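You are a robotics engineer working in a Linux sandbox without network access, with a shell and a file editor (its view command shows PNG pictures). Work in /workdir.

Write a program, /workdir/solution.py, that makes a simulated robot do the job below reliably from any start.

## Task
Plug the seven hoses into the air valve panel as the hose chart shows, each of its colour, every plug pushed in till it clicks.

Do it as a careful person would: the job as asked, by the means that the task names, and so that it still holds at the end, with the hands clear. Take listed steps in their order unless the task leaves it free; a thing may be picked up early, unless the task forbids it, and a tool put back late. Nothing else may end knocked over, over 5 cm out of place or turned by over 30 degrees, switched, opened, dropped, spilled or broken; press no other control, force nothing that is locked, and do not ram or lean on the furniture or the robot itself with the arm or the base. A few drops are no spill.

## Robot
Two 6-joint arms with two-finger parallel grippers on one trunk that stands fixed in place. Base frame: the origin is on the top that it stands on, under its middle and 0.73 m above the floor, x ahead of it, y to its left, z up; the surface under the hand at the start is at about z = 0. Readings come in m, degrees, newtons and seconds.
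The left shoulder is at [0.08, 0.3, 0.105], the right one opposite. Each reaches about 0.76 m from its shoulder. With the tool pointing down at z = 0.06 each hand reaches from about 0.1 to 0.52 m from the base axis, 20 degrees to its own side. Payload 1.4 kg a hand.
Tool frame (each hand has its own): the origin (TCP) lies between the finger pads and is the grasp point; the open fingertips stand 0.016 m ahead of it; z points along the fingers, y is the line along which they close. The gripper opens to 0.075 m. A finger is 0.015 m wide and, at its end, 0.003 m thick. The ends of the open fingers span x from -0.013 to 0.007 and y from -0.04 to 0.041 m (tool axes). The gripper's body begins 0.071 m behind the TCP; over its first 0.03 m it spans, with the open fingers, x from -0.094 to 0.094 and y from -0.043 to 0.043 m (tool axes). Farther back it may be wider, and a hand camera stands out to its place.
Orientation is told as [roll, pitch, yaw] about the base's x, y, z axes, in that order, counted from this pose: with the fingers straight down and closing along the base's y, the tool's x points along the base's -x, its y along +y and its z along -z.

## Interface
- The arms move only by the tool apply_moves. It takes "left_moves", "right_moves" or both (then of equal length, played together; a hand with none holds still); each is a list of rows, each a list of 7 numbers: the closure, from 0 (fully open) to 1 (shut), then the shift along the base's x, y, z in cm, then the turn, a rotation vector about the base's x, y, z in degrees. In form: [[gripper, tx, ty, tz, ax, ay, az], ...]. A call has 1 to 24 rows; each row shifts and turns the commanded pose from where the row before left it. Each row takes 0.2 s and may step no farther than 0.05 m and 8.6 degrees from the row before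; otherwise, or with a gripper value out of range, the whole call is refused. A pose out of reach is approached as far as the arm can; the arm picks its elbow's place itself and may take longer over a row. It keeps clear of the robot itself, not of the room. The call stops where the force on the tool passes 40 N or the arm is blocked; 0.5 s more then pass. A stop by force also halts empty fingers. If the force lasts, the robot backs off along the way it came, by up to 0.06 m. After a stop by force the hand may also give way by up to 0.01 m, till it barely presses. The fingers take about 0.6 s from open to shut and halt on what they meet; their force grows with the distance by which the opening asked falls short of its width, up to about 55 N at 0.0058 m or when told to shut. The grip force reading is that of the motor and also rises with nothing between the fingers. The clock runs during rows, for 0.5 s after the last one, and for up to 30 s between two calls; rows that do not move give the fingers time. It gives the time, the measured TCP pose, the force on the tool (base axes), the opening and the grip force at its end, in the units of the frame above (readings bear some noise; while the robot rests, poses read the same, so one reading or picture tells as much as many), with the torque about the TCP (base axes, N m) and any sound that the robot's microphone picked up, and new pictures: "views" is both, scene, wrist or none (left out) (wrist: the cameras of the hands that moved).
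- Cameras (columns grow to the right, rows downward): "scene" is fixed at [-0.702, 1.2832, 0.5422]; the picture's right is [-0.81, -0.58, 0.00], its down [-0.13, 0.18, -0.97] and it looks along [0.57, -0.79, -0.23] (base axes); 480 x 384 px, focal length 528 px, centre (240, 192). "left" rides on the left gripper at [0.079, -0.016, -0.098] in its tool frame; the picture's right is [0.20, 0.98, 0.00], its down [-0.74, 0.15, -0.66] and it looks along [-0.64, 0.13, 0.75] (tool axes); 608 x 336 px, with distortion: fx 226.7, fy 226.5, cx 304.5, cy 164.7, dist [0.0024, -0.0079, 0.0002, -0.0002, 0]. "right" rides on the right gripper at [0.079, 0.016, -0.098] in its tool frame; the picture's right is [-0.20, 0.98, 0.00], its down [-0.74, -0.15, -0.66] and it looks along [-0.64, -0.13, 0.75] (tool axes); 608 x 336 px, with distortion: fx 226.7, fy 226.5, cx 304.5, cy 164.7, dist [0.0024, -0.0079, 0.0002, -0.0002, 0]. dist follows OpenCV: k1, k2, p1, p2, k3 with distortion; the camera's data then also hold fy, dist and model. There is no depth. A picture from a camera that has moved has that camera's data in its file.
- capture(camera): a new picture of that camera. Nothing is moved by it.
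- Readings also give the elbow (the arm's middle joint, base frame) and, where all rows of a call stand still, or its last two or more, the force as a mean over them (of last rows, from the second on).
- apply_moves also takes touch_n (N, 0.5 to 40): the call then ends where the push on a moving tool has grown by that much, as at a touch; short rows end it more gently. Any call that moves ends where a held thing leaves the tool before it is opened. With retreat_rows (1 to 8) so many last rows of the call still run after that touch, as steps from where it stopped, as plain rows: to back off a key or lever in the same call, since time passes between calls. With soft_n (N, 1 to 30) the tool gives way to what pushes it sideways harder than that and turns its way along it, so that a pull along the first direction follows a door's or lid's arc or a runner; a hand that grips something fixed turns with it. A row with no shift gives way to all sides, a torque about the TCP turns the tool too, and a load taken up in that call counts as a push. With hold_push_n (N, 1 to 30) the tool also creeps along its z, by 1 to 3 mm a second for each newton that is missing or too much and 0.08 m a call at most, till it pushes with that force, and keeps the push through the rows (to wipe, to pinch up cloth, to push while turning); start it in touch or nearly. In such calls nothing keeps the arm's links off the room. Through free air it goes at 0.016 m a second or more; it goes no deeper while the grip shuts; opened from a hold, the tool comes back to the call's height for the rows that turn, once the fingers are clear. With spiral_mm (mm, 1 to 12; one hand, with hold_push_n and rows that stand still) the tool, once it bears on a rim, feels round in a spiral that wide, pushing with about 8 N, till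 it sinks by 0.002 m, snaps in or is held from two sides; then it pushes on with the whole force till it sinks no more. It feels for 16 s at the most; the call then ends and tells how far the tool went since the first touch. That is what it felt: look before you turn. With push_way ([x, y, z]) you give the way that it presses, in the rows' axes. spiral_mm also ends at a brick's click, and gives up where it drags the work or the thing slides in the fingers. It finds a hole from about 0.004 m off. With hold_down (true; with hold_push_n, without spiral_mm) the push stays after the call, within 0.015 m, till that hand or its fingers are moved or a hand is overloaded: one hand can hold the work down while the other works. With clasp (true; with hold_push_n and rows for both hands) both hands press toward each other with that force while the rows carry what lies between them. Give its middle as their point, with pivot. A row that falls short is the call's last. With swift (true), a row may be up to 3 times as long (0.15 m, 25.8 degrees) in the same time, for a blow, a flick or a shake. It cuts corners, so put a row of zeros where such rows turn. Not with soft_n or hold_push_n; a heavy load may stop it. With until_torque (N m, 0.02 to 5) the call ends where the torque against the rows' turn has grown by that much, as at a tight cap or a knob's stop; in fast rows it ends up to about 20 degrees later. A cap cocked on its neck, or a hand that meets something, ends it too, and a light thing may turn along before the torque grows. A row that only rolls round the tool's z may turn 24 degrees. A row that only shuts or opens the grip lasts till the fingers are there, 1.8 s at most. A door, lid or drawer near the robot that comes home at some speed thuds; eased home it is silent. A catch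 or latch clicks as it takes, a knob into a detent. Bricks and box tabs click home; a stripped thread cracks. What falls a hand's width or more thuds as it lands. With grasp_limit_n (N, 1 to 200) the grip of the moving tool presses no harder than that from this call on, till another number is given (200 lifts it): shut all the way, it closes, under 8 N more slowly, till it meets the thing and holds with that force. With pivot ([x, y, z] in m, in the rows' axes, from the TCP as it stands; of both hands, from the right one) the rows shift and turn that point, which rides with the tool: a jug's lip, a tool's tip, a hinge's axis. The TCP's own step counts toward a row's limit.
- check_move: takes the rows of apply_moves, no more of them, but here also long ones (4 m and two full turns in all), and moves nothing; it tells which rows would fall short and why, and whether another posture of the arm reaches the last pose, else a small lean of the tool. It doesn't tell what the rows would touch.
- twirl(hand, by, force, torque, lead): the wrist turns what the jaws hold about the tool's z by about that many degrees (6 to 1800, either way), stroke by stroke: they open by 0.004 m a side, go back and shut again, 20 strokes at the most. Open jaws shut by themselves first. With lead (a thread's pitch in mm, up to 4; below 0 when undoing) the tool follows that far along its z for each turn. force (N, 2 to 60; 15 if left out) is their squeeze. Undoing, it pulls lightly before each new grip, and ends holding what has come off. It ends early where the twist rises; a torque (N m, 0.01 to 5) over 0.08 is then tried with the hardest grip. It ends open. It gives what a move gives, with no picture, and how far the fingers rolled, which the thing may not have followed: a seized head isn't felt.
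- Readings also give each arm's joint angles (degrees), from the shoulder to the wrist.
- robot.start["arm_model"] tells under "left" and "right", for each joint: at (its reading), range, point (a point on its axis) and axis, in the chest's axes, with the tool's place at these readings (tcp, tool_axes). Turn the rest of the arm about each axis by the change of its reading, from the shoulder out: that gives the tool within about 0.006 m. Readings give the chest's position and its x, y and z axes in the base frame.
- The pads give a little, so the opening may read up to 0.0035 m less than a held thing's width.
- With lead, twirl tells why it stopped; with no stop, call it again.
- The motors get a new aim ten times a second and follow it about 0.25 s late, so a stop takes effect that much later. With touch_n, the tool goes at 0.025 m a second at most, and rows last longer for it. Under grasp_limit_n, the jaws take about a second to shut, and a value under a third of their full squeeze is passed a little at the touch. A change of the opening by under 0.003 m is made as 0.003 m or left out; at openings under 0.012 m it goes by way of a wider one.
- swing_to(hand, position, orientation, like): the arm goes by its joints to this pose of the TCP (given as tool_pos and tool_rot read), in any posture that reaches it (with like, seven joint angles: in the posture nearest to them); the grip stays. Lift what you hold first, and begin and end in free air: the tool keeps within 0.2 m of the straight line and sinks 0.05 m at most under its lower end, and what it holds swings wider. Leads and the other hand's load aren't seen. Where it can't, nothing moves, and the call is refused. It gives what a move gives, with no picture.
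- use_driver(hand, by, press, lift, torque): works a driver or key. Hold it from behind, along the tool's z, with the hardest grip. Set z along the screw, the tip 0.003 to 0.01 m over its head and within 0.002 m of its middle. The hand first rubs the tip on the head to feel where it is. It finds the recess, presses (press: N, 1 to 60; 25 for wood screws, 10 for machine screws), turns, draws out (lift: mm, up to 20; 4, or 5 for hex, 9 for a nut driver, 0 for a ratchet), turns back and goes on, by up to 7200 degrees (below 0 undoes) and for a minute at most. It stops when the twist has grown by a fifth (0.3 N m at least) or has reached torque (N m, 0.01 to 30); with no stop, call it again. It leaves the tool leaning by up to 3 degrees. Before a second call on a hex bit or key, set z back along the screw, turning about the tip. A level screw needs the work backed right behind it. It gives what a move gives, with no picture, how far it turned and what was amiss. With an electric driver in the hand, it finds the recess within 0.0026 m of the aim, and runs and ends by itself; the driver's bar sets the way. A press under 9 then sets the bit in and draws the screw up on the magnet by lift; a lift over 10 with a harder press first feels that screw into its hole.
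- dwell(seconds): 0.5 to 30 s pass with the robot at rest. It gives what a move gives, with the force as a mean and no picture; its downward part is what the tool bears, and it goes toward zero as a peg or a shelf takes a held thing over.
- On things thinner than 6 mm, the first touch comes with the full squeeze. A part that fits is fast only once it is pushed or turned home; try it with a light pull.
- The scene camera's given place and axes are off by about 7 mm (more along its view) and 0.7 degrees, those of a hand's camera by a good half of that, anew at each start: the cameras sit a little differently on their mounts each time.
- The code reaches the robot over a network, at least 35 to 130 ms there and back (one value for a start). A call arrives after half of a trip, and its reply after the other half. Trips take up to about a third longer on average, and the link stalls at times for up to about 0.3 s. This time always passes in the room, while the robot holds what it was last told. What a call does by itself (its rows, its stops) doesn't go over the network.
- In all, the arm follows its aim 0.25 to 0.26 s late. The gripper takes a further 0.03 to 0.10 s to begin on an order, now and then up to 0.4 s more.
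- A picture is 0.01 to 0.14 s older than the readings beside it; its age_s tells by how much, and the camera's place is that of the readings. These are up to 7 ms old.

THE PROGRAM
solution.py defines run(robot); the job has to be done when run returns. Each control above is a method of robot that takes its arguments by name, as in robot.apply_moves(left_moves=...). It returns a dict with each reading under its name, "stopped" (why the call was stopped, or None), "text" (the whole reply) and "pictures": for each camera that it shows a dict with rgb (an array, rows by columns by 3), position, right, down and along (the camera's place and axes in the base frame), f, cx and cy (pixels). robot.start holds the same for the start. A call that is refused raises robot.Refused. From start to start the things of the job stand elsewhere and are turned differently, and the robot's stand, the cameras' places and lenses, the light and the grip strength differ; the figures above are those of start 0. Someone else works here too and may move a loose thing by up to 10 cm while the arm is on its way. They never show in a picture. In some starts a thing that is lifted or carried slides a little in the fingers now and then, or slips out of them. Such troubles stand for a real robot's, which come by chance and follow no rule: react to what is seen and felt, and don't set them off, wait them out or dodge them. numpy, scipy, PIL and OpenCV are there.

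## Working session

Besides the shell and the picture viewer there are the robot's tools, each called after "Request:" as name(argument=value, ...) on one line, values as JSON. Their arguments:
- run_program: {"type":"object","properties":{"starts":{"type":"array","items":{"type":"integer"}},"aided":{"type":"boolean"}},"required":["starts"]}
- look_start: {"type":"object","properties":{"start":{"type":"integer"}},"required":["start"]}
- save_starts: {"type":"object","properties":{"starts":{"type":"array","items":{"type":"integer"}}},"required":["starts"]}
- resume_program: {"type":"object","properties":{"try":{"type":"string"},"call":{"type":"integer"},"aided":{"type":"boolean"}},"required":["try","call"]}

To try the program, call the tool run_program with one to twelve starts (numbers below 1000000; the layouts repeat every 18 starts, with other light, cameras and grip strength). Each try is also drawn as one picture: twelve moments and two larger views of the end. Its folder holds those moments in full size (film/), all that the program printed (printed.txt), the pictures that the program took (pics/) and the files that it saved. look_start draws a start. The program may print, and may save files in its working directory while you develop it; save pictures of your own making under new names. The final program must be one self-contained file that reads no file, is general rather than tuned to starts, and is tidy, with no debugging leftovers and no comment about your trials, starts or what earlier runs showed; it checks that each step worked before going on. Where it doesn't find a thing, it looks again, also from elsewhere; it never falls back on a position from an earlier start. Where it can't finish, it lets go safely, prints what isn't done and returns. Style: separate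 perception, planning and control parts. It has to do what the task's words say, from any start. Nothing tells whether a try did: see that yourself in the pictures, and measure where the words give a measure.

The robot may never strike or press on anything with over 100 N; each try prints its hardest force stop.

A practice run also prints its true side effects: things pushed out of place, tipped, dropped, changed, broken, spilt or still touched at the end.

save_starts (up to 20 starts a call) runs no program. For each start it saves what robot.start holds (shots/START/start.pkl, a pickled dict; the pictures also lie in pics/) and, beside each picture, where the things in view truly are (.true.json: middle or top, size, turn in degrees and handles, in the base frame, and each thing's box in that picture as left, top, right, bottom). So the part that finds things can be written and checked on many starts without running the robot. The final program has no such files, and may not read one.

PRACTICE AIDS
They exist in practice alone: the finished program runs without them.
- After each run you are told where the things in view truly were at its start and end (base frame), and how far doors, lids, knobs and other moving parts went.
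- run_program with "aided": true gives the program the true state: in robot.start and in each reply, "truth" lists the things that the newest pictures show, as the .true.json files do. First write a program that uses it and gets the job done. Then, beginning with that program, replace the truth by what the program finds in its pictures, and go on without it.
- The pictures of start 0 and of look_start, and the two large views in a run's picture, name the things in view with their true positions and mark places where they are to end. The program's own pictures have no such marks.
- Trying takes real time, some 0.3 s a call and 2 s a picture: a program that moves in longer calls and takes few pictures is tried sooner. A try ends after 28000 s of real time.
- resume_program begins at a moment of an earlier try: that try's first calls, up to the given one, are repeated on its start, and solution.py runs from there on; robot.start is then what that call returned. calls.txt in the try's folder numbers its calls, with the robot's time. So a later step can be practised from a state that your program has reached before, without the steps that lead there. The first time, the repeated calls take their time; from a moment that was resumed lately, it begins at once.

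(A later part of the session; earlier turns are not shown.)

```bash
cd /workdir; cat src/c_track.py | sed -n 150,335p
```

```text
    view = view.cut_off(np.where(cv2.dilate(covered.astype(np.uint8), np.ones((5, 5), np.uint8)), 0, np.inf))

    def outline(current):
        points, tangents, outward = panel_outline(current.pose.p, filled)
        keep = current.shows(points)
        return points[keep], tangents[keep], outward[keep]

    distance = max(np.linalg.norm(view.pose.p), 0.12)
    spread = math.sqrt(np.trace(covariance[:3, :3]) / distance ** 2 + np.trace(covariance[3:, 3:]))
    shift_reach = int(min(2 * spread * view.focal[0], 36))
    reaches = (8, 6, 4, 3, 2, 2) if shift_reach > 12 else (4, 3, 2, 2)
    return fit_camera(view, view.grey, outline, covariance, reaches, 7.0, shift_reach)


def search_panel(view):
    """The panel's likeliest x, y and yaw in one view, with a score, by its light blocks on the dark plate."""
    cell, corner, shape, half = 0.004, np.array([-0.1, -0.75]), (230, 375), 56
    level = grid(corner[0] + cell * np.arange(shape[0]), corner[1] + cell * np.arange(shape[1]), [BLOCK_TOP])
    light = view.sample(np.log(view.grey + 10), level).reshape(shape)
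    shown = view.shows(level).reshape(shape).astype(np.float32)
    mean = cv2.GaussianBlur(light * shown, (0, 0), 8) / (cv2.GaussianBlur(shown, (0, 0), 8) + 1e-3)
    light = np.clip(light - mean, -0.2, 0.2) * shown
    offsets = grid(*[cell * np.arange(-half, half + 1)] * 2, [0.0])
    holes = cKDTree(np.vstack([*SOCKETS.values(), BUTTONS]))
    best = (0.0, None)
    for yaw in np.radians(np.arange(-32, 33, 4)):
        local = offsets @ turn(UP * yaw)
        inside = box_distance(local, np.c_[np.vstack([PLATE, BLOCKS]), [[-1, 1]] * (len(BLOCKS) + 1)]) < 0
        bright = inside[:, 1:].any(1) & (holes.query(local[:, :2])[0] > 0.008)
        pattern = (bright - bright[inside[:, 0]].mean()) * inside[:, 0]
        scores = cv2.matchTemplate(light, pattern.reshape(2 * half + 1, -1).astype(np.float32), cv2.TM_CCORR)
        if scores.max() > best[0]:
            place = corner + cell * (np.array(np.unravel_index(scores.argmax(), scores.shape)) + half)
            best = (float(scores.max()), np.r_[place, yaw])
    return best


def find_chart_dots(view, panel):
    """Where green spots of the right size lie behind the panel, in its frame."""
    red, green, blue = view.rgb.astype(float).transpose(2, 0, 1)
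    mask = (green > 1.35 * red + 5) & (green > 1.15 * blue) & (view.horizon > 0)
    _, _, stats, centres = cv2.connectedComponentsWithStats(mask.astype(np.uint8))
    places = view.on_level(centres[1:], DOT_HEIGHT)
    areas = stats[1:, cv2.CC_STAT_AREA] * (view.depth(places) / view.focal[0]) ** 2
    return [dot for dot, area in zip(panel.local(places), areas)
            if 1.5e-4 < area < 9e-4 and PLATE[1] < dot[0] < 0.4 and abs(dot[1]) < 0.5]


class Calibration:
    """Kalman filter for where the panel, the tools and the hand cameras truly are.

    Its state: the panel's x, y and yaw, and for each arm the joints' offsets, their sag under
    gravity, the camera's place on its mount, a shift of the whole arm, and a rest that fades as
    the arm moves on.
    """

    SPREADS = np.r_[[0.03] * 6, [0.002] * 6, [0.003] * 3, [0.006] * 3, [0.003] * 3, [0.0004] * 3, [0.0025] * 6]
    OFFSET, SAG, MOUNT = slice(0, 6), slice(6, 12), slice(12, 18)
    SHIFT, DRIFT, SLACK = slice(18, 21), slice(21, 24), slice(24, 30)

    def __init__(self, kinematics, mounts):
        self.kinematics, self.mounts = kinematics, mounts
        self.state = np.zeros(3 + 2 * len(self.SPREADS))
        self.covariance = np.diag(np.r_[np.zeros(3), self.SPREADS, self.SPREADS] ** 2)
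        self.last_q = {}
        for side, arm in kinematics.items():
            # In the middle of its reach an arm reads its position well, whatever its joints' offsets.
            middle = Pose(arm.base * [1, 1, 0] + [0.33, 0, 0.11], np.diag([-1.0, 1.0, -1.0]))
            _, at, axes = arm.chain(arm.inverse(middle))
            mix = np.eye(len(self.state))
            mix[self._span(side), self._span(side)][self.SHIFT, self.OFFSET] = -np.cross(axes, middle.p - at).T
            self.covariance = mix @ self.covariance @ mix.T

    def _span(self, side):
        first = 3 + SIDES.index(side) * len(self.SPREADS)
        return slice(first, first + len(self.SPREADS))

    @property
    def panel(self):
        return Pose(np.r_[self.state[:2], 0.0], turn(UP * self.state[2]))

    def mount(self, side):
        return self.mounts[side].moved(self.state[self._span(side)][self.MOUNT])

    def _joint_error(self, side, q):
        x = self.state[self._span(side)]
        return np.degrees(x[self.OFFSET] + x[self.SLACK] + x[self.SAG] * self.kinematics[side].gravity_torques(q))

    def _shift(self, side):
        x = self.state[self._span(side)]
        return x[self.SHIFT] + x[self.DRIFT]

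    def tool(self, side, q):
        """The tool's true pose at these joint readings."""
        return self.kinematics[side].forward(q + self._joint_error(side, q)).shifted(self._shift(side))

    def joints(self, side, tool):
        """The joint readings at which the tool truly has this pose, or None."""
        q = self.kinematics[side].inverse(tool.shifted(-self._shift(side)))
        return None if q is None else q - self._joint_error(side, q - self._joint_error(side, q))

    def margin(self, side, tool):
        """Degrees that the joints keep from their limits at this pose; quick and rough."""
        q = self.kinematics[side].inverse(tool.shifted(-self._shift(side)))
        offsets = np.degrees(self.state[self._span(side)][self.OFFSET])
        return -90.0 if q is None else self.kinematics[side].margin(q - offsets)

    def camera(self, side, q):
        return self.tool(side, q) @ self.mount(side)

    def arm_moved(self, side, q):
        travel = np.abs(q - self.last_q.get(side, q)).max()
        self.last_q[side] = q
        rest = np.arange(self.DRIFT.start, self.SLACK.stop)
        index, keep = self._span(side).start + rest, math.exp(-travel / 30)
        self.state[index] *= keep
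        self.covariance[index] *= keep
        self.covariance[:, index] *= keep
        self.covariance[index, index] += (1 - keep ** 2) * self.SPREADS[rest] ** 2

    def strained(self, side):
        """A copy that allows for this arm being bent by a push."""
        other = copy.copy(self)
        other.state, other.covariance = self.state.copy(), self.covariance.copy()
        slack = self._span(side).start + np.arange(self.SLACK.start, self.SLACK.stop)
        other.covariance[slack, slack] += 0.008 ** 2
        return other

    def place_panel(self, place):
        """Starts the panel's estimate anew."""
        self.state[:3] = place
        self.covariance[:3], self.covariance[:, :3] = 0, 0
        self.covariance[:3, :3] = np.diag([0.025, 0.025, 0.05]) ** 2

    def _update(self, jacobian, twist, information, floor):
        """Takes in a fitted twist; the fit had this filter's own spread as its prior."""
        spread = jacobian @ self.covariance @ jacobian.T
        evidence = (information + np.linalg.inv(spread)) @ twist
        soften = np.linalg.inv(np.eye(6) + information @ np.diag(np.repeat(floor, 3) ** 2))
        information, evidence = soften @ information, soften @ evidence
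        gain = self.covariance @ jacobian.T @ np.linalg.inv(np.eye(6) + information @ spread)
        self.state += gain @ evidence
        self.covariance -= gain @ information @ jacobian @ self.covariance
        self.covariance = (self.covariance + self.covariance.T) / 2

    def see_fingers(self, side, view, opening):
        """Learns the camera's place on its mount from the open fingers."""
        jacobian = np.zeros((6, len(self.state)))
        jacobian[:, self._span(side)][:, self.MOUNT] = np.eye(6)
        spread = jacobian @ self.covariance @ jacobian.T
        outline, mount = finger_outline(side, opening), self.mount(side)
        image = 250 * np.log(view.grey + 150)
        starts = [np.zeros(6)] + [s * np.sqrt(np.diag(spread)) * (np.arange(6) == k)
                                  for k in range(3) for s in (-1.5, 1.5)]
        fits = []
        for start in starts:
            twist, _, matched = fit_camera(view.at(mount.moved(start)), image, lambda _: outline, spread,
                                           (12, 8, 5, 3, 2), 6.0, 0)
            fits.append((matched.mean(), start + twist))
            if matched.mean() > 0.85:
                break
        share, twist = max(fits, key=lambda fit: fit[0])
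        if share < 0.6:
            return False
        _, information, _ = fit_camera(view.at(mount.moved(twist)), image, lambda _: outline, spread, (2,), 6.0, 0)
        self._update(jacobian, twist, information, (1e-4, 1e-3))
        return True

    def see_panel(self, side, q, view, filled):
        """Learns from the panel's edges in a hand camera's picture; returns how many matched."""
        panel, tool, camera = self.panel, self.tool(side, q), self.camera(side, q)
        _, at, axes = self.kinematics[side].chain(q)
        by_joint = np.vstack([np.cross(axes, camera.p - at).T, axes.T])
        jacobian = np.zeros((6, len(self.state)))
        jacobian[:2, :2] = -np.eye(2)
        jacobian[:, 2] = -np.r_[np.cross(UP, camera.p - panel.p), UP]
        jacobian[:, self._span(side)] = np.hstack([
            by_joint, by_joint * self.kinematics[side].gravity_torques(q), np.kron(np.eye(2), tool.R),
            np.eye(6)[:, :3], np.eye(6)[:, :3], by_joint])
        jacobian = np.kron(np.eye(2), panel.R.T) @ jacobian
        spread = jacobian @ self.covariance @ jacobian.T
        twist, information, matched = track_panel(view.at(panel.inverse() @ camera), spread, filled)
        if matched.sum() < 45 or matched.mean() < 0.45:
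            return 0
        self._update(jacobian, twist, information, (1e-4, 4e-4))
        return int(matched.sum())
```

```bash
cd /workdir; cat src/d_plug.py
```

```text
# ======================================================================================
# Perception: plugs and hoses
# ======================================================================================

def plug_pose(centre, axis):
    """A plug's frame: z from the hose towards the stem, x as far up as it can be."""
    z = unit(np.asarray(axis, float))
    y = unit(np.cross(z, UP if abs(z[2]) < 0.95 else [1.0, 0.0, 0.0]))
    return Pose(np.asarray(centre, float), np.column_stack([np.cross(y, z), y, z]))


def plug_outline(view, pose):
    """Points (in the plug's frame) on the outline of its coloured part, with tangents and normals."""
    corners = np.vstack([OCTAGON * radius + UP * z for radius, z in BODY_RINGS])
    pixels = view.project(pose.apply(corners))
    hull = cv2.convexHull(pixels.astype(np.float32), returnPoints=False)[:, 0]
    points, tangents = [], []
    for a, b in zip(hull, np.roll(hull, -1)):
        count = int(np.linalg.norm(corners[b] - corners[a]) / 0.0018 + 0.5)
        points += [corners[a] + (corners[b] - corners[a]) * (k + 0.5) / count for k in range(count)]
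        tangents += [unit(corners[b] - corners[a])] * count
    points, tangents = np.array(points), np.array(tangents)
    eye = pose.local(view.pose.p)
    aside = unit(np.cross(UP, eye))
    front = points[:, 2] > 0
    clear = np.abs(points @ aside) > np.where(front, (STEM_RADIUS + 0.0006) * (eye[2] > -0.2 * np.linalg.norm(eye)),
                                              CONE_RADII[0] + 0.0006)
    points, tangents = points[clear], tangents[clear]
    outward = points.copy()
    if abs(unit(eye)[2]) < 0.6:
        for sign in (-1, 1):
            root, end = sign * aside * CONE_RADII[0] - UP * BODY_HALF, sign * aside * CONE_RADII[1] + UP * CONE_END
            cone = root + np.outer((0.5, 0.65, 0.8), end - root)
            points, tangents = np.vstack([points, cone]), np.vstack([tangents, [unit(end - root)] * 3])
            outward = np.vstack([outward, [sign * aside] * 3])
    return points, tangents, outward


def colour_midpoints(view, pixels, normals):
    """How far along each normal the colour is half way between those on both sides of an edge."""
    steps = np.arange(-2, 2.01, 0.5)
    line = (pixels[:, None] + steps[:, None] * normals[:, None]).astype(np.float32)
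    profile = cv2.remap(view.rgb, line[..., 0], line[..., 1], cv2.INTER_LINEAR,
                        borderMode=cv2.BORDER_REPLICATE).astype(float)
    across = profile[:, -1] - profile[:, 0]
    share = ((profile - profile[:, :1]) * across[:, None]).sum(2) / ((across ** 2).sum(1)[:, None] + 1)
    return np.clip(2.25 - 0.5 * np.clip(share, 0, 1).sum(1), -1, 1)


def body_marks(view, colour, pose):
    """The outline of the coloured part, its inward directions, and the image that rises that way."""
    points, tangents, outward = plug_outline(view, pose)
    return points, tangents, -outward, view.colours[COLOURS.index(colour)], 0.1


def rim_marks(view, colour, pose):
    """The same for the rim where the light face towards the camera meets the shaded rear."""
    near = math.copysign(RIM_RADIUS, pose.local(view.pose.p)[1])
    points = grid(np.linspace(-0.0016, 0.0016, 5), [near], [-BODY_HALF])
    return points, np.tile([1.0, 0.0, 0.0], (5, 1)), np.tile(UP, (5, 1)), np.log(view.grey + 5), 0.05


def stem_marks(view, colour, pose):
    """The same for the end of the bare stem, against whatever lies behind it."""
    near = math.copysign(1.0, pose.local(view.pose.p)[1])
    outward = np.array([heading(near * a) for a in np.radians((0, 20, 45, 70, 90, 110, 135, 160, 180))])
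    points = STEM_RADIUS * outward + UP * (STEM_END - STEM_BEVEL)
    x, y = np.clip(np.rint(view.project(pose.apply(points[4] * (0, 0.5, 1)))), 0, view.size - 1).astype(int)
    unlike = np.linalg.norm(view.rgb.astype(np.float32) - view.rgb[y, x], axis=2) / (view.grey[y, x] + 40)
    return points, np.cross(UP, outward), outward, cv2.GaussianBlur(unlike, (0, 0), 0.5), 0.15


def fit_plug(views, colour, guess, spread, reaches=(4, 3, 2, 2), kinds=(body_marks,)):
    """Fits the plug's edges to one or more views.

    spread is the guess's standard error in the plug's own frame: a shift, then a turn. A seventh
    unknown lets the outline swell, as it does in a blurred picture. Returns the pose and the share
    of its edges that were met.
    """
    prior, x = np.diag(1 / np.r_[spread, 0.3] ** 2), np.zeros(7)
    for reach in reaches:
        pose, marks, count = guess @ Pose(x[:3], turn(x[3:6])), [], 0
        for view, kind in itertools.product(views, kinds):
            points, tangents, rising, image, least = kind(view, colour, pose)
            keep = view.shows(pose.apply(points))
            if keep.any():
                pixels, normals = edge_normals(view, pose.apply(points[keep]), tangents[keep] @ pose.R.T,
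                                               rising[keep] @ pose.R.T)
                offsets, rise = find_edges(image, pixels, normals, reach)
                if kind is not rim_marks:
                    offsets += colour_midpoints(view, pixels + offsets[:, None] * normals, normals)
                found = rise > least
                marks.append((view, points[keep][found], (pixels + offsets[:, None] * normals)[found], normals[found],
                              kind is body_marks))
                count += keep.sum()
        if sum(len(mark[1]) for mark in marks) < 8:
            return guess, 0.0

        def residual(t):
            moved = guess @ Pose(t[:3], turn(t[3:6]))
            return np.concatenate([((view.project(moved.apply(points)) - targets) * normals).sum(1) + swells * t[6]
                                   for view, points, targets, normals, swells in marks])

        x, _, errors = robust_step(residual, x, prior, 0.5 * reach + 0.2, 0.5)
    return guess @ Pose(x[:3], turn(x[3:6])), float((np.abs(errors) < 0.7).sum() / max(count, 20))


@dataclass(eq=False)
class Plug:
    colour: str
    pose: Pose
    score: float = 1.0

    @property
    def axis(self):
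        return self.pose.R[:, 2]

    @property
    def rear(self):
        return self.pose.apply(UP * CONE_END)

    @property
    def lies_flat(self):
        return self.pose.p[2] < 0.011 and abs(self.axis[2]) < 0.25


def fullness(view, colour, points, radius):
    """The mean colour in a square of this half-size around each point."""
    table = cv2.integral(view.colours[COLOURS.index(colour)])
    pixels, half = view.project(points) + 0.5, radius * view.focal[0] / np.maximum(view.depth(points), 0.02)
    return sum(sx * sy * map_coordinates(table, [pixels[:, 1] + sy * half, pixels[:, 0] + sx * half],
                                         order=1, mode="nearest")
               for sx in (-1, 1) for sy in (-1, 1)) / (2 * half) ** 2


# Places along and beside a plug's axis, with the weight of the colour there.
PLUG_PATTERN = np.array([(z, s, 1.0) for z in (-10, -5, 0, 5, 10) for s in (-4.5, 0, 4.5)]
                        + [(z, 0, 1.5) for z in (-15, -19, -23, -27)]
                        + [(z, s, -1.0) for z in (-10, -5, 0, 5, 10) for s in (-9.5, 9.5)]
                        + [(z, s, -1.0) for z in (-20, -25) for s in (-7.5, 7.5)]
                        + [(z, s, -1.2) for z in (15.5, 19) for s in (-4, 0, 4)]) * [MM, MM, 1]


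def plug_scores(views, colour, centres, axes):
    """How well a plug at each centre (rows) and along each axis (columns) suits the views; at most 1."""
    along, beside, weight = PLUG_PATTERN.T
    signed = np.array([np.maximum(weight, 0), np.maximum(-weight, 0)]).T
    coloured, seen = 0.0, 0.0
    for view in views:
        ray = unit(centres - view.pose.p)[:, None]
        aside = np.cross(axes, ray)
        slant = np.abs((axes * ray).sum(2)) / np.maximum(np.linalg.norm(aside, axis=2), 0.3)
        reach = along + (along > BODY_HALF) * BODY_FLAT * slant[..., None]
        points = (centres[:, None, None] + reach[..., None] * axes[:, None]
                  + beside[:, None] * unit(aside)[:, :, None])
        shown = view.shows(points)
        coloured = coloured + (view.sample(view.colours[COLOURS.index(colour)], points) * shown) @ signed
        seen = seen + shown @ signed
    share = coloured / np.maximum(seen, 0.75 * min(len(views), 2) * signed.sum(0))
    return share[..., 0] - coloured[..., 1] / np.maximum(seen[..., 1], 1)


def pick_plugs(views, colour, centres, axes, spread):
    """The plugs among these centres and axes, best first."""
    if not len(centres):
        return []
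    plugs = []
    scores = np.vstack([plug_scores(views, colour, centres[k:k + 200], axes) for k in range(0, len(centres), 200)])
    while scores.max() > 0.6:
        row, column = np.unravel_index(scores.argmax(), scores.shape)
        pose, share = fit_plug(views, colour, plug_pose(centres[row], axes[column]), spread)
        if share > 0.45:
            plugs.append(Plug(colour, pose, (share + scores.max()) / 2))
        gap = centres - centres[row]
        gap -= np.clip(gap @ axes[column], -0.015, 0.015)[:, None] * axes[column]
        scores[np.linalg.norm(gap, axis=1) < (0.009 if share > 0.45 else 0.004)] = 0
    return plugs


def shows_well(view, points):
    """Which points the view shows near and steeply enough to find a plug there."""
    rays = points - view.pose.p
    return view.shows(points) & (np.linalg.norm(rays, axis=-1) < np.minimum(0.42, -2.4 * rays[..., 2]))


def plug_coloured(view, colour, points):
    """Which points lie, in this view, on something of this colour that is as thick as a plug."""
    thick = view.sample(view.colours[COLOURS.index(colour)], points) > 0.5
    thick[thick] = fullness(view, colour, points[thick], 0.004) > 0.75
    return thick


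def find_lying_plugs(view, colour, allowed):
    """Plugs that lie on the table, from one view; allowed(points) tells where they can be."""
    view, offsets = view.of(colour), np.arange(-0.38, 0.38, 0.002)
    centres = grid(view.pose.p[0] + offsets, view.pose.p[1] + offsets, [BODY_FLAT])
    centres = centres[shows_well(view, centres)]
    centres = centres[plug_coloured(view, colour, centres)]
    axes = np.array([heading(a) for a in np.radians(np.arange(0, 360, 12))])
    return pick_plugs([view], colour, centres[allowed(centres)], axes, (0.0005, 0.003, 0.003, 0.15, 0.02, 0.4))


def find_plugs(views, colour, allowed, middle, radius):
    """Plugs in any posture around a point, from several views."""
    views, offsets = [view.of(colour) for view in views], np.arange(-radius, radius, 0.003)
    centres = grid(middle[0] + offsets, middle[1] + offsets, np.arange(0.006, 0.1, 0.003))
    for_it, against = np.zeros((2, len(centres)), int)
    for view in views:
        shown, thick = view.shows(centres), plug_coloured(view, colour, centres)
        for_it, against = for_it + (shown & thick), against + (shown & ~thick)
        keep = against <= len(views) // 4
        centres, for_it, against = centres[keep], for_it[keep], against[keep]
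    centres = centres[for_it >= 2 + against]
    centres = centres[allowed(centres)]
    count = np.arange(130) + 0.5
    rise, around = 1.6 * count / len(count) - 1, 2.39996 * count
    axes = np.c_[np.sqrt(1 - rise ** 2) * np.cos(around), np.sqrt(1 - rise ** 2) * np.sin(around), rise]
    return pick_plugs(views, colour, centres[::len(centres) // 1200 + 1], axes, (0.003,) * 3 + (0.25, 0.25, 0.4))


def refind_plug(view, plug):
    """The plug near where it was and at the same height, from one view; or None."""
    view, offsets = view.of(plug.colour), np.arange(-0.026, 0.027, 0.002)
    centres = plug.pose.p + grid(offsets, offsets, [0.0])
    centres = centres[view.shows(centres)]
    tips = grid(*[(-0.25, 0.0, 0.25)] * 2, [0.0]) * (not plug.lies_flat)
    axes = np.unique(unit(np.vstack([tips + turn(UP * yaw) @ plug.axis for yaw in (-0.4, -0.2, 0.0, 0.2, 0.4)])), axis=0)
    level = np.sqrt(1 - (UP @ plug_pose(plug.pose.p, plug.axis).R) ** 2 + 1e-9)
    spread = np.r_[0.0005 + 0.003 * level, 0.15, 0.02 if plug.lies_flat else 0.1, 0.4]
    found = pick_plugs([view], plug.colour, centres[plug_coloured(view, plug.colour, centres)], axes, spread)
    return min(found, key=lambda other: np.linalg.norm(other.pose.p - plug.pose.p), default=None)


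def joined(view, colour, a, b):
    """Whether one unbroken patch of this colour reaches from one point to the other."""
    ends = np.array([a, b])
    mask = cv2.dilate((view.colours[COLOURS.index(colour)] > 0.3).astype(np.uint8), np.ones((3, 3), np.uint8))
    pixels = np.rint(view.project(ends)).astype(int)
    if (pixels < 0).any() or (pixels >= view.size).any():
        return False
    first, second = cv2.connectedComponents(mask)[1][pixels[:, 1], pixels[:, 0]]
    return bool(first == second > 0)


def spin_frame(axis, closing):
    """A plug's axes with z along its axis and x as near to the fingers' closing line as can be."""
    z = unit(axis)
    x = unit(closing - z * (closing @ z))
    return np.column_stack([x, skew(z) @ x, z])


def holding(angle, along):
    """A plug in the tool frame, held at a place on its axis and turned from the tool's x towards its z."""
    axis = np.array([math.cos(angle), 0.0, math.sin(angle)])
    return Pose(PAD - along * axis, spin_frame(axis, np.array([0.0, 1.0, 0.0])))


def hold_angle(held):
    return (math.atan2(held.R[2, 2], held.R[0, 2]) + math.pi / 2) % (2 * math.pi) - math.pi / 2


def hold_place(held):
    return held.local(PAD)[2]


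def swivelled(held, angle):
    """The held plug after it has turned between the pads to this angle."""
    pivot, R = held.apply(UP * hold_place(held)), turn([0, hold_angle(held) - angle, 0])
    return Pose(pivot + R @ (held.p - pivot), R @ held.R)


def tool_for(centre, axis, closing, held):
    return Pose(centre, spin_frame(axis, closing)) @ held.inverse()


def coverage(view, colour, pose, rings=BODY_RINGS):
    """How many pixels within the outline of the plug's body have its colour, and how many have not."""
    mask = np.zeros(view.grey.shape, np.uint8)
    pixels = view.project(pose.apply(np.vstack([OCTAGON * radius + UP * z for radius, z in rings])))
    hull = cv2.convexHull(np.rint(16 * pixels).astype(np.int32))
    cv2.fillConvexPoly(mask, hull, 1, shift=4)
    x, y, width, height = np.maximum(cv2.boundingRect(hull // 16), 0)
    box = np.s_[y:y + height + 1, x:x + width + 1]
    coloured = view.colours[COLOURS.index(colour)][box][(mask[box] > 0) & (view.horizon[box] > 0)]
    return coloured.sum(), (1 - coloured).sum()


def slid_to(view, held, miss):
    """The held plug, moved along the camera's line of sight until miss(plug) is zero."""
    step = MM * unit(held.apply(UP * BODY_HALF) - view.pose.p)
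    return held.shifted(step * miss(held) / (miss(held) - miss(held.shifted(step))))


def off_pads(held):
    """How far the plug's axis passes from the middle of the pads."""
    return held.local(PAD)[1]


def tilt_evidence(view, colour, held):
    """How well the rear rim, the cone's end and the stem's tip are seen where this pose puts them."""
    near = math.copysign(1.0, held.local(view.pose.p)[1])

    def rises(radius, places):
        points = held.apply(grid((-0.0013, 0.0, 0.0013), [near * radius], places))
        light = [np.log(view.sample(view.grey, points + way * 0.0008 * held.R[:, 2]) + 5) for way in (-1, 1)]
        return np.tanh((light[1] - light[0]).reshape(3, -1).mean(0) / 0.2)

    face = np.abs(rises(BODY_FLAT, np.arange(-0.009, 0.004, 0.001))).max()
    return (rises(RIM_RADIUS, [-BODY_HALF])[0] - 0.8 * face + 0.3 * abs(rises(CONE_RADII[1], [CONE_END])[0])
            + 0.4 * abs(rises(STEM_RADIUS, [STEM_END - STEM_BEVEL])[0]))


def fit_held_plug(view, colour, expected, miss):
    """The plug between the fingers, from a view posed in the tool frame, and whether it was seen clearly.

    One view does not tell how far away the plug is; miss(plug) is zero where that is right.
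    Returns None for the plug if it is not there.
    """
    view, best = view.of(colour), (-np.inf, None, 0.0)
    for angle, along in grid(np.arange(-0.6, 0.61, 0.1), np.arange(-8, 9) * MM):
        guess = swivelled(expected, hold_angle(expected) + angle) @ Pose(UP * along, np.eye(3))
        hits, misses = coverage(view, colour, guess)
        score = hits - 1.5 * misses - 25 * (abs(angle) > 0.05) - 100 * abs(angle) - 8 * (along / 0.003) ** 2
        if score > best[0]:
            best = (score, guess, hits / (hits + misses + 20))
    _, held, share = best
    if share < 0.6:
        return None, False
    if not UPRIGHT[0] < hold_angle(held) < UPRIGHT[1]:
        return held, False
    held, _ = fit_plug([view], colour, held, (0.0005, 0.002, 0.002, 0.01, 0.01, 0.03), (4, 3, 2))
    edge = held.apply([0.0, math.copysign(BODY_FLAT, held.local(view.pose.p)[1]), BODY_RINGS[1][1]])
    tilts = [Pose(edge + R @ (held.p - edge), R @ held.R) for R in map(turn, grid([0], np.arange(-0.5, 0.5, 0.015), [0]))]
    tilts = [slid_to(view, tilt, miss) for tilt in tilts]
    scores = [tilt_evidence(view, colour, tilt) - ((hold_angle(tilt) - hold_angle(expected)) / 0.6) ** 2
              for tilt in tilts]
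    held = tilts[np.argmax(scores)]
    for _ in range(2):
        held, share = fit_plug([view], colour, held, (0.0006, 0.0005, 0.001, 0.03, 0.015, 0.1), (2,),
                               (body_marks, rim_marks, stem_marks))
        held = slid_to(view, held, miss)
    return held, bool(max(scores) > 0.5 and share > 0.62)
```

```bash
cd /workdir; for r in 025_start0 025_start10; do echo == $r; grep -v -e "stops so far" -e "travel" -e "nudge" -e "look moved" runs/$r/dev.txt | cut -c1-190 | head -90; done
```

```text
== 025_start0
[6] find_panel -> 2 views [360.7 -79.9 -18.2] (21.2s)
[6] survey -> [4, 5, 1] dot True 
[6] plug_in ==== ('blue', [1, 4], None, 0.0) sim 12 real 23 pics 2
[6]  take right blue [ 347. -327.    6.] ax[ 2.   9.8 -0. ] sc 0.95 | p[-10.3   0.   12.4] phi 170 along -11.0 | tool [ 344. -339.   17.] h 78 lean 10
[9]   find_again -> True blue [ 360. -321.    6.] ax[ 1.4  9.9 -0. ] sc 0.95 drop 0.0 err [ 12.4   4.4 -42.7] | truth d[ 1. -3. -0.] tilt 90 (est 90) 
[11]   STOP stopped in row 5 (right hand): the force on the tool changed by as much as was asked; the commanded pose now l
[12]   find_again -> True blue [ 359. -324.    6.] ax[ 1.6  9.9 -0. ] sc 0.95 drop 1.1 err [-1.3 -1.2 -1.7] | truth d[ 3. -1. -0.] tilt 90 (est 90) 
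[14]  take -> p[-7.7 -0.  12.5] phi 170 along -8.5 w 12.0 (28.8s)
[14]  stand_up [ -74. -162.] sense 1 slope 25 end 80
[16]   measure_held -> p[-6.8  0.  12.4] phi 170 along -7.5 w 12.0 | truth d[ 3.  1. -2.] tilt 67 (est 65) 
[22]   measure_held -> p[ 2.5 -0.5 20.5] phi 79 along -10.2 w 11.8 | truth d[-1. -3.  3.] tilt 0 (est 1) 
[22]  insert 1 [284. -39.  72.] h 122 lean 11
[24]   measure_held -> p[ 2.5 -0.8 20.5] phi 79 along -10.2 w 11.8 | truth d[-0. -3.  2.] tilt 1 (est 1) 
[25]    hover -> tip [-4.3 -3.   5.4] off [-4.3 -2.5] (3.6s)
[26]    STOP stopped in row 8 (right hand): the force on the tool changed by as much as was asked; the commanded pose now l
[27]    see_pressed -> flex [-0.7  0.9 -0.5] rot [-0.3 -0.2  0.2] F [-1.5 -1.8 -0.6] (1.6s)
[27]    measure_held -> p[ 4.6 -0.3 17.2] phi 80 along -7.3 w 11.8 | truth d[-2.  1. -1.] tilt 1 (est 2) 
[27]   gauge -> tip [-3.1 -5.5  0.5] F [-1.5 -1.8 -0.6] (12.0s)
[29]   hover -> tip [-0.2 -0.3  4.7] off [-0.  0.] (3.4s)
[30]   measure_held -> p[ 4.6 -0.3 17.2] phi 80 along -7.3 w 11.8 | truth d[-0. -0. -1.] tilt 2 (est 3) 
[32]   hover -> tip [-0.2 -0.1  0.2] off [-0.  0.] (6.3s)
[32]   press from [-0.2 -0.1  0.2]
[33]   press -> tip [-0.   0.  -4.6] F [0.6 1.2 8.7] w 11.8 (6.3s)
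[34]   see_pressed -> flex [ 0.2 -0.7  0.2] rot [-0.3 -0.1 -0.1] F [0.6 1.2 8.7] (2.3s)
[34]   TRUE tip [ 0.1 -0.7 -4.3] tilt [-2.8 -2.5] | truth d[-1.  0. -0.] tilt 3 (est 4)
[34]   press from [-0.   0.  -4.6]
[35]    > heard: snap
[35]   press -> tip [ -2.1  -0.5 -15.3] F [-0.2 -0.6 22.4] w 11.8 (7.1s)
[36]   see_pressed -> flex [ 1.8 -0.4  2.2] rot [-0.1 -0.5 -0.2] F [-0.2 -0.6 22.4] (1.7s)
[36]   TRUE tip [ -0.3  -0.9 -13.1] tilt [-2.8 -2.5] | truth d[-0.  0. -0.] tilt 3 (est 4)
[39]  insert -> True (74.8s)
[39] plug_in ==== ('yellow', [7, 8], None, 0.0) sim 61 real 178 pics 11
[39]  take right yellow [ 412. -355.    7.] ax[ 2.5  9.7 -0.1] sc 0.88 | p[11.5  0.  10.5] phi 0 along -11.0 | tool [ 410. -366.   17.] h -105 lean 4
[43]   find_again -> True yellow [ 428. -346.    7.] ax[ 1.9  9.8 -0.1] sc 0.88 drop 0.0 err [ 16.4   7.8 -47.9] | truth d[ 1. -1. -1.] tilt 90 (est 90) (1.7s)
[45]   STOP stopped in row 6 (right hand): the force on the tool changed by as much as was asked; the commanded pose now l
[46]   find_again -> True yellow [ 427. -343.    7.] ax[ 1.9  9.8 -0.1] sc 0.88 drop -0.8 err [-0.5  2.8  1.1] | truth d[ 1. -4. -1.] tilt 90 (est 89) (1.6s)
[49]   STOP stopped in row 5 (right hand): the force on the tool changed by as much as was asked; the commanded pose now l
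[50]   find_again -> True yellow [ 427. -343.    6.] ax[ 1.9  9.8 -0.1] sc 0.88 drop -0.7 err [-0.3 -0.3  1. ] | truth d[ 1. -4. -0.] tilt 90 (est 89) 
[52]  take -> p[11.3 -0.  10.3] phi 0 along -10.8 w 11.8 (50.3s)
[52]  stand_up [  20. -162.] sense -1 slope 25 end 80
[54]   measure_held -> p[ 8.3  0.  10.3] phi 0 along -7.8 w 11.8 | truth d[ 0.  1. -0.] tilt 66 (est 65) 
[60]   measure_held -> p[ 2.7 -0.1 18.3] phi 74 along -8.1 w 11.8 | truth d[-1. -2. -1.] tilt 7 (est 6) 
[60]  insert 7 [ 374. -212.   70.] h -73 lean 16
[62]   measure_held -> p[ 2.8 -0.  18.3] phi 73 along -8.1 w 11.8 | truth d[-0. -3. -1.] tilt 2 (est 1) 
[63]    hover -> tip [4.7 1.8 4.2] off [4.8 1.3] (3.9s)
[64]    STOP stopped in row 6 (right hand): the force on the tool changed by as much as was asked; the commanded pose now l
[65]    see_pressed -> flex [ 0.4 -0.4 -0.1] rot [ 0.3  0.1 -0.4] F [-1.  -0.3 -0.2] (1.7s)
[65]    measure_held -> p[ 2.6 -0.3 18.6] phi 73 along -8.3 w 11.8 | truth d[-0. -3. -1.] tilt 1 (est 1) 
[65]   gauge -> tip [4.7 1.1 0.1] F [-1.  -0.3 -0.2] (12.1s)
[67]   hover -> tip [0.6 0.1 4.2] off [0. 0.] (3.4s)
[68]   measure_held -> p[ 2.6 -0.2 18.6] phi 73 along -8.4 w 11.8 | truth d[ 0. -2. -0.] tilt 0 (est 1) 
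[73]   hover -> tip [-0.2  0.   1.6] off [0. 0.] (18.1s)
[73]   press from [-0.2  0.   1.6]
[74]   press -> tip [ 4.2  0.7 -0.3] F [-0.5 -0.9  4.9] w 11.8 (6.6s)
[75]   see_pressed -> flex [0.4 0.2 0.3] rot [ 0.4  0.  -0.3] F [-0.5 -0.9  4.9] (2.0s)
[75]   TRUE tip [4.7 0.9 0.1] tilt [-0.3  0.4] | truth d[-0. -2. -1.] tilt 0 (est 1)
[77]   hover -> tip [-0.3 -1.   5.6] off [0. 0.] (3.2s)
[78]   measure_held -> p[ 2.6 -0.2 18.6] phi 74 along -8.3 w 11.8 | truth d[ 0. -2. -0.] tilt 1 (est 1) 
[80]   hover -> tip [-0.3  0.4  1. ] off [0. 0.] (7.5s)
[80]   press from [-0.3  0.4  1. ]
[81]   press -> tip [ 5.3  1.8 -0.2] F [1.  0.5 8.4] w 11.8 (7.1s)
[82]   see_pressed -> flex [-0.2  0.1  0.6] rot [0.2 0.1 0.1] F [1.  0.5 8.4] (2.1s)
[82]   TRUE tip [5.1 2.  0.4] tilt [-0.2 -0.8] | truth d[-0. -2. -1.] tilt 1 (est 1)
[84]   hover -> tip [ 0.6 -1.9  4.3] off [ 0.3 -1.3] (3.8s)
[85]   measure_held -> p[ 2.6 -0.2 18.7] phi 73 along -8.4 w 11.8 | truth d[-0. -2. -1.] tilt 1 (est 0) 
[90]   hover -> tip [ 0.7 -2.1  0.9] off [ 0.3 -1.3] (18.5s)
[90]   press from [ 0.7 -2.1  0.9]
[91]   press -> tip [ 2.5 -1.2 -0.7] F [ 0.7  0.6 10.6] w 11.8 (5.8s)
[92]   see_pressed -> flex [-0.6 -0.1  0.8] rot [0.1 0.1 0.1] F [ 0.7  0.6 10.6] (1.6s)
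[92]   TRUE tip [ 1.8 -1.3  0. ] tilt [-0.4 -0.3] | truth d[-0. -2. -1.] tilt 1 (est 1)
[94]   hover -> tip [-0.3  1.7  3.9] off [-0.3  1.3] (3.8s)
[95]   measure_held -> p[ 2.6 -0.2 18.6] phi 73 along -8.4 w 11.8 | truth d[-0. -3. -1.] tilt 1 (est 1) 
[97]   hover -> tip [-0.3  0.9  2.7] off [-0.3  1.3] (7.5s)
[97]   press from [-0.3  0.9  2.7]
[98]   press -> tip [ 0.2  1.7 -4.4] F [0.8 0.  5.9] w 11.8 (6.5s)
[99]   see_pressed -> flex [-0.4 -0.5  1.1] rot [ 0.1 -0.   0. ] F [0.8 0.  5.9] (1.6s)
[99]   TRUE tip [-0.2  1.2 -3.3] tilt [-0.4 -0.7] | truth d[-0. -2. -0.] tilt 1 (est 1)
[99]   press from [ 0.2  1.7 -4.4]
[100]    > heard: snap
[100]   press -> tip [ -2.8   0.8 -17.3] F [-1.1  0.4 23.4] w 12.0 (7.6s)
[101]   see_pressed -> flex [2.5 0.  4.1] rot [ 0.3 -0.8  0. ] F [-1.1  0.4 23.4] (1.7s)
[101]   TRUE tip [ -0.3   0.8 -13.3] tilt [-0.5 -0.8] | truth d[-0. -2. -0.] tilt 1 (est 1)
[104]  insert -> True (173.0s)
[104] plug_in ==== ('blue', [3, 6], None, 0.0) sim 145 real 450 pics 27
[106]  survey -> [4, 3, 3] dot True (10.9s)
[106]  take right blue [ 194. -247.    6.] ax[2.9 9.6 0. ] sc 0.91 | p[-10.3   0.   12.4] phi 170 along -11.0 | tool [ 191. -259.   17.] h 73 lean 10
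[109]   find_again -> True blue [ 195. -242.    6.] ax[2.9 9.6 0. ] sc 0.91 drop 0.0 err [  4.    3.  -44.8] | truth d[-1. -3. -0.] tilt 90 (est 90) 
[111]   STOP stopped in row 4 (right hand): the force on the tool changed by as much as was asked; the commanded pose now l
[112]   find_again -> True blue [ 194. -243.    6.] ax[ 2.8  9.6 -0.1] sc 0.91 drop 1.3 err [ 0.6 -0.2 -2.1] | truth d[ 0. -2. -0.] tilt 90 (est 90) 
[114]  take -> p[-9.6 -0.  13.2] phi 170 along -10.4 w 12.0 (38.9s)
== 025_start10
[6] find_panel -> 2 views [ 367.5 -277.    -6.2] (20.7s)
[8] survey -> [2, 4, 4] dot True (9.7s)
[8] plug_in ==== ('blue', [1, 4], None, 0.0) sim 16 real 31 pics 3
[8]  take right blue [ 183. -109.    6.] ax[ 4.6 -8.9 -0.1] sc 0.98 | p[11.5  0.  10.5] phi 0 along -11.0 | tool [177. -99.  17.] h 118 lean 1
[11]   find_again -> True blue [ 178. -106.    7.] ax[ 4.8 -8.8 -0.1] sc 0.98 drop 0.0 err [ -1.9   2.8 -42.5] | truth d[ 1. -5. -0.] tilt 90 (est 89) (2.0s)
[13]   STOP stopped in row 5 (right hand): the force on the tool changed by as much as was asked; the commanded pose now l
[14]   find_again -> True blue [ 178. -109.    6.] ax[ 4.8 -8.8 -0.1] sc 0.98 drop 4.3 err [-3.  -1.4 -2.9] | truth d[ 1. -2. -0.] tilt 90 (est 89) (1.5s)
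[16]  take -> p[11.3  0.   9.4] phi 0 along -10.8 w 11.8 (33.0s)
[16]  stand_up [-97. 162.] sense -1 slope 25 end 80
[18]   measure_held -> p[8.3 0.  9.4] phi 0 along -7.8 w 11.8 | truth d[-0. -5. -3.] tilt 66 (est 65) 
[24]   measure_held -> p[ 2.9 -0.3 18.7] phi 74 along -8.5 w 11.8 | truth d[-2. -2. -1.] tilt 6 (est 7) 
[24]  insert 1 [ 283. -238.   70.] h 78 lean 16
[26]   measure_held -> p[ 2.8 -0.3 18.7] phi 74 along -8.6 w 11.8 | truth d[-1. -1. -0.] tilt 2 (est 1) 
[27]    hover -> tip [-5.8  1.4  3.6] off [-4.8  1.3] (3.4s)
[28]    STOP stopped in row 5 (right hand): the force on the tool changed by as much as was asked; the commanded pose now l
[29]    see_pressed -> flex [ 0.7  0.  -0. ] rot [ 0.  -0.1 -0.1] F [-0.5 -0.5  1.3] 
[29]    measure_held -> p[ 3.  -0.2 18.5] phi 74 along -8.4 w 11.8 | truth d[-1. -2. -1.] tilt 2 (est 2) 
[29]   gauge -> tip [-5.2  1.6  0. ] F [-0.5 -0.5  1.3] (9.9s)
[32]   hover -> tip [0.2 0.4 3.7] off [0. 0.] (7.5s)
[33]   measure_held -> p[ 3.  -0.4 18.5] phi 74 along -8.4 w 11.8 | truth d[-1. -2. -0.] tilt 3 (est 3) 
[38]   hover -> tip [-0.7  0.1  0.7] off [0. 0.] (18.5s)
[38]   press from [-0.7  0.1  0.7]
[39]   press -> tip [-0.8 -0.7 -4.6] F [ 0.1 -0.7  7.1] w 11.8 (6.6s)
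[40]   see_pressed -> flex [0.5 0.1 0.3] rot [-0.  -0.1 -0. ] F [ 0.1 -0.7  7.1] 
[40]   TRUE tip [-0.3 -0.6 -4.3] tilt [-4.4  0.1] | truth d[-1. -2. -0.] tilt 4 (est 4)
[40]   press from [-0.8 -0.7 -4.6]
[41]   press -> tip [ -4.6  -1.9 -13.6] F [ 0.4  0.1 24.8] w 11.8 (6.6s)
[42]   see_pressed -> flex [4.1 1.4 4.5] rot [ 0.2 -1.1 -0. ] F [ 0.4  0.1 24.8] 
[42]   TRUE tip [-0.5 -0.5 -9.2] tilt [-4.3  0.2] | truth d[-2. -2. -0.] tilt 4 (est 4)
[42]   press from [ -4.6  -1.9 -13.6]
[43]   press -> tip [ -4.8  -2.5 -15.1] F [ 0.7  1.7 30.6] w 11.8 (4.9s)
[44]   see_pressed -> flex [4.2 1.9 5.6] rot [ 0.4 -1.2 -0.1] F [ 0.7  1.7 30.6] (1.8s)
[44]   TRUE tip [-0.6 -0.6 -9.5] tilt [-4.3  0.3] | truth d[-1. -2. -0.] tilt 4 (est 4)
[46]   TROUBLE insert the plug did not click in socket 1
[46] put_back 
[48]  STOP stopped in row 5 (right hand): the force on the tool changed by as much as was asked; the commanded pose now l
[50] plug_in ==== ('yellow', [7, 8], None, 0.0) sim 78 real 230 pics 13
[50]  take right yellow [ 387. -508.    6.] ax[-0.7 10.  -0.1] sc 0.98 | p[11.5  0.  10.5] phi 0 along -11.0 | tool [ 388. -520.   17.] h -86 lean 0
[53]   find_again -> True yellow [ 385. -507.    6.] ax[-0.7 10.  -0.1] sc 0.98 drop 0.0 err [  3.1  -0.1 -47.7] | truth d[ 5. -2. -0.] tilt 90 (est 90) 
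[55]   STOP stopped in row 6 (right hand): the force on the tool changed by as much as was asked; the commanded pose now l
[56]   find_again -> True yellow [ 384. -506.    6.] ax[-0.7 10.  -0. ] sc 0.98 drop -0.1 err [-1.4  1.7  1.4] | truth d[ 5. -3. -0.] tilt 90 (est 90) (1.6s)
[58]  take -> p[13.2 -0.   9.3] phi -0 along -12.7 w 11.8 (27.2s)
[58]  stand_up [  20. -162.] sense -1 slope 25 end 80
[60]   measure_held -> p[10.2  0.   9.3] phi -0 along -9.7 w 11.5 | truth d[ 1.  0. -1.] tilt 67 (est 65) 
[66]   measure_held -> p[ 2.5 -0.7 20.5] phi 79 along -10.2 w 11.8 | truth d[ 1. -1.  2.] tilt 3 (est 3) 
[66]  insert 7 [ 373. -413.   72.] h -11 lean 11
[68]   measure_held -> p[ 2.4 -0.6 20.4] phi 79 along -10.1 w 11.8 | truth d[-1. -1.  1.] tilt 1 (est 1) 
[70]    hover -> tip [1.7 4.8 3.9] off [1.3 4.8] (7.9s)
[71]    STOP stopped in row 7 (right hand): the force on the tool changed by as much as was asked; the commanded pose now l
[72]    see_pressed -> flex [ 0.9  0.4 -0.2] rot [ 0.2 -0.2  0.1] F [0.  0.  1.9] 
[72]    measure_held -> p[ 3.9 -0.3 18.1] phi 79 along -8.1 w 11.8 | truth d[ 2. -1. -1.] tilt 2 (est 2) 
[72]   gauge -> tip [0.5 5.4 0.2] F [0.  0.  1.9] (16.3s)
[75]   hover -> tip [-0.7 -0.3  4.3] off [0. 0.] (7.0s)
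[76]   measure_held -> p[ 3.9 -0.1 18.1] phi 79 along -8.1 w 11.8 | truth d[ 1. -2. -1.] tilt 3 (est 3) 
[77]   hover -> tip [0.1 0.2 1. ] off [0. 0.] (4.3s)
[77]   press from [0.1 0.2 1. ]
[78]   press -> tip [ 2.1 -1.2 -0.4] F [ 1.1 -0.5  9.4] w 11.8 (7.2s)
[79]   see_pressed -> flex [0.6 0.1 0.5] rot [ 0.1 -0.1  0. ] F [ 1.1 -0.5  9.4] 
[79]   TRUE tip [ 2.7 -1.1  0.1] tilt [-1.2  1.6] | truth d[ 2. -1. -1.] tilt 2 (est 2)
[81]   hover -> tip [-0.8  0.5  3.6] off [0. 0.] (4.0s)
[82]   measure_held -> p[ 3.9 -0.1 18.1] phi 79 along -8.1 w 11.8 | truth d[ 1. -2. -0.] tilt 2 (est 2) 
[87]   hover -> tip [ 0.7 -0.1  1.4] off [0. 0.] (17.5s)
[87]   press from [ 0.7 -0.1  1.4]
[88]   press -> tip [ 1.5  0.2 -0.6] F [ 1.3 -0.4  9.8] w 11.8 (5.9s)
[89]   see_pressed -> flex [ 0.  -0.2  0.5] rot [ 0. -0. -0.] F [ 1.3 -0.4  9.8] (1.6s)
[89]   TRUE tip [ 1.5  0.  -0. ] tilt [-1.6  1.8] | truth d[ 2. -1. -1.] tilt 3 (est 2)
[91]   hover -> tip [ 0.6 -1.2  3.5] off [ 1.3 -0.3] (3.7s)
[92]   measure_held -> p[ 3.9 -0.1 18.1] phi 79 along -8.1 w 11.8 | truth d[ 1. -1. -1.] tilt 3 (est 3) 
[94]   hover -> tip [ 0.8 -0.3  1.3] off [ 1.3 -0.3] (8.4s)
[94]   press from [ 0.8 -0.3  1.3]
[95]   press -> tip [ 2.4 -1.  -1. ] F [ 0.2  0.7 10.4] w 11.8 (6.9s)
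[96]   see_pressed -> flex [0.3 0.1 0.9] rot [-0.  -0.1  0. ] F [ 0.2  0.7 10.4] 
[96]   TRUE tip [ 2.8 -0.9 -0. ] tilt [-1.4  2.4] | truth d[ 1. -1. -1.] tilt 3 (est 3)
[99]   hover -> tip [-2.4  0.7  1.3] off [-1.3  0.3] (6.8s)
[100]   measure_held -> p[ 4.  -0.  18.1] phi 79 along -8.1 w 11.8 | truth d[ 2. -2. -1.] tilt 3 (est 3) 
[101]   hover -> tip [-1.5  0.5  1.3] off [-1.3  0.3] (4.0s)
[101]   press from [-1.5  0.5  1.3]
[102]   press -> tip [-1.2  0.2 -4.4] F [2.8 0.1 5. ] w 11.8 (6.5s)
[103]   see_pressed -> flex [0.6 0.2 0.9] rot [ 0.  -0.1  0.1] F [2.8 0.1 5. ] 
[103]   TRUE tip [-0.6  0.4 -3.5] tilt [-1.3  2. ] | truth d[ 1. -2. -0.] tilt 2 (est 2)
[103]   press from [-1.2  0.2 -4.4]
[104]    > heard: snap
[104]   press -> tip [ -3.5  -0.3 -16.4] F [ 1.3  0.6 20.2] w 11.8 (6.6s)
[105]   see_pressed -> flex [2.5 0.9 3.2] rot [ 0.1 -0.6  0.1] F [ 1.3  0.6 20.2] 
[105]   TRUE tip [ -1.    0.6 -13.2] tilt [-1.4  2. ] | truth d[ 1. -2. -0.] tilt 2 (est 2)
[108]  insert -> True (169.0s)
[108] plug_in ==== ('blue', [3, 6], None, 0.0) sim 150 real 479 pics 28
[108]  take right blue [ 216. -497.    7.] ax[-5.1  8.6  0. ] sc 1.00 | p[11.5  0.  10.5] phi 0 along -11.0 | tool [ 221. -507.   17.] h -59 lean 1
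[110]   find_again -> True blue [ 217. -497.    7.] ax[-5.1  8.6  0. ] sc 1.00 drop 0.0 err [ -1.8  -0.9 -47.6] | truth d[ 3. -2. -1.] tilt 90 (est 90) 
[112]   STOP stopped in row 4 (right hand): the force on the tool changed by as much as was asked; the commanded pose now l
```

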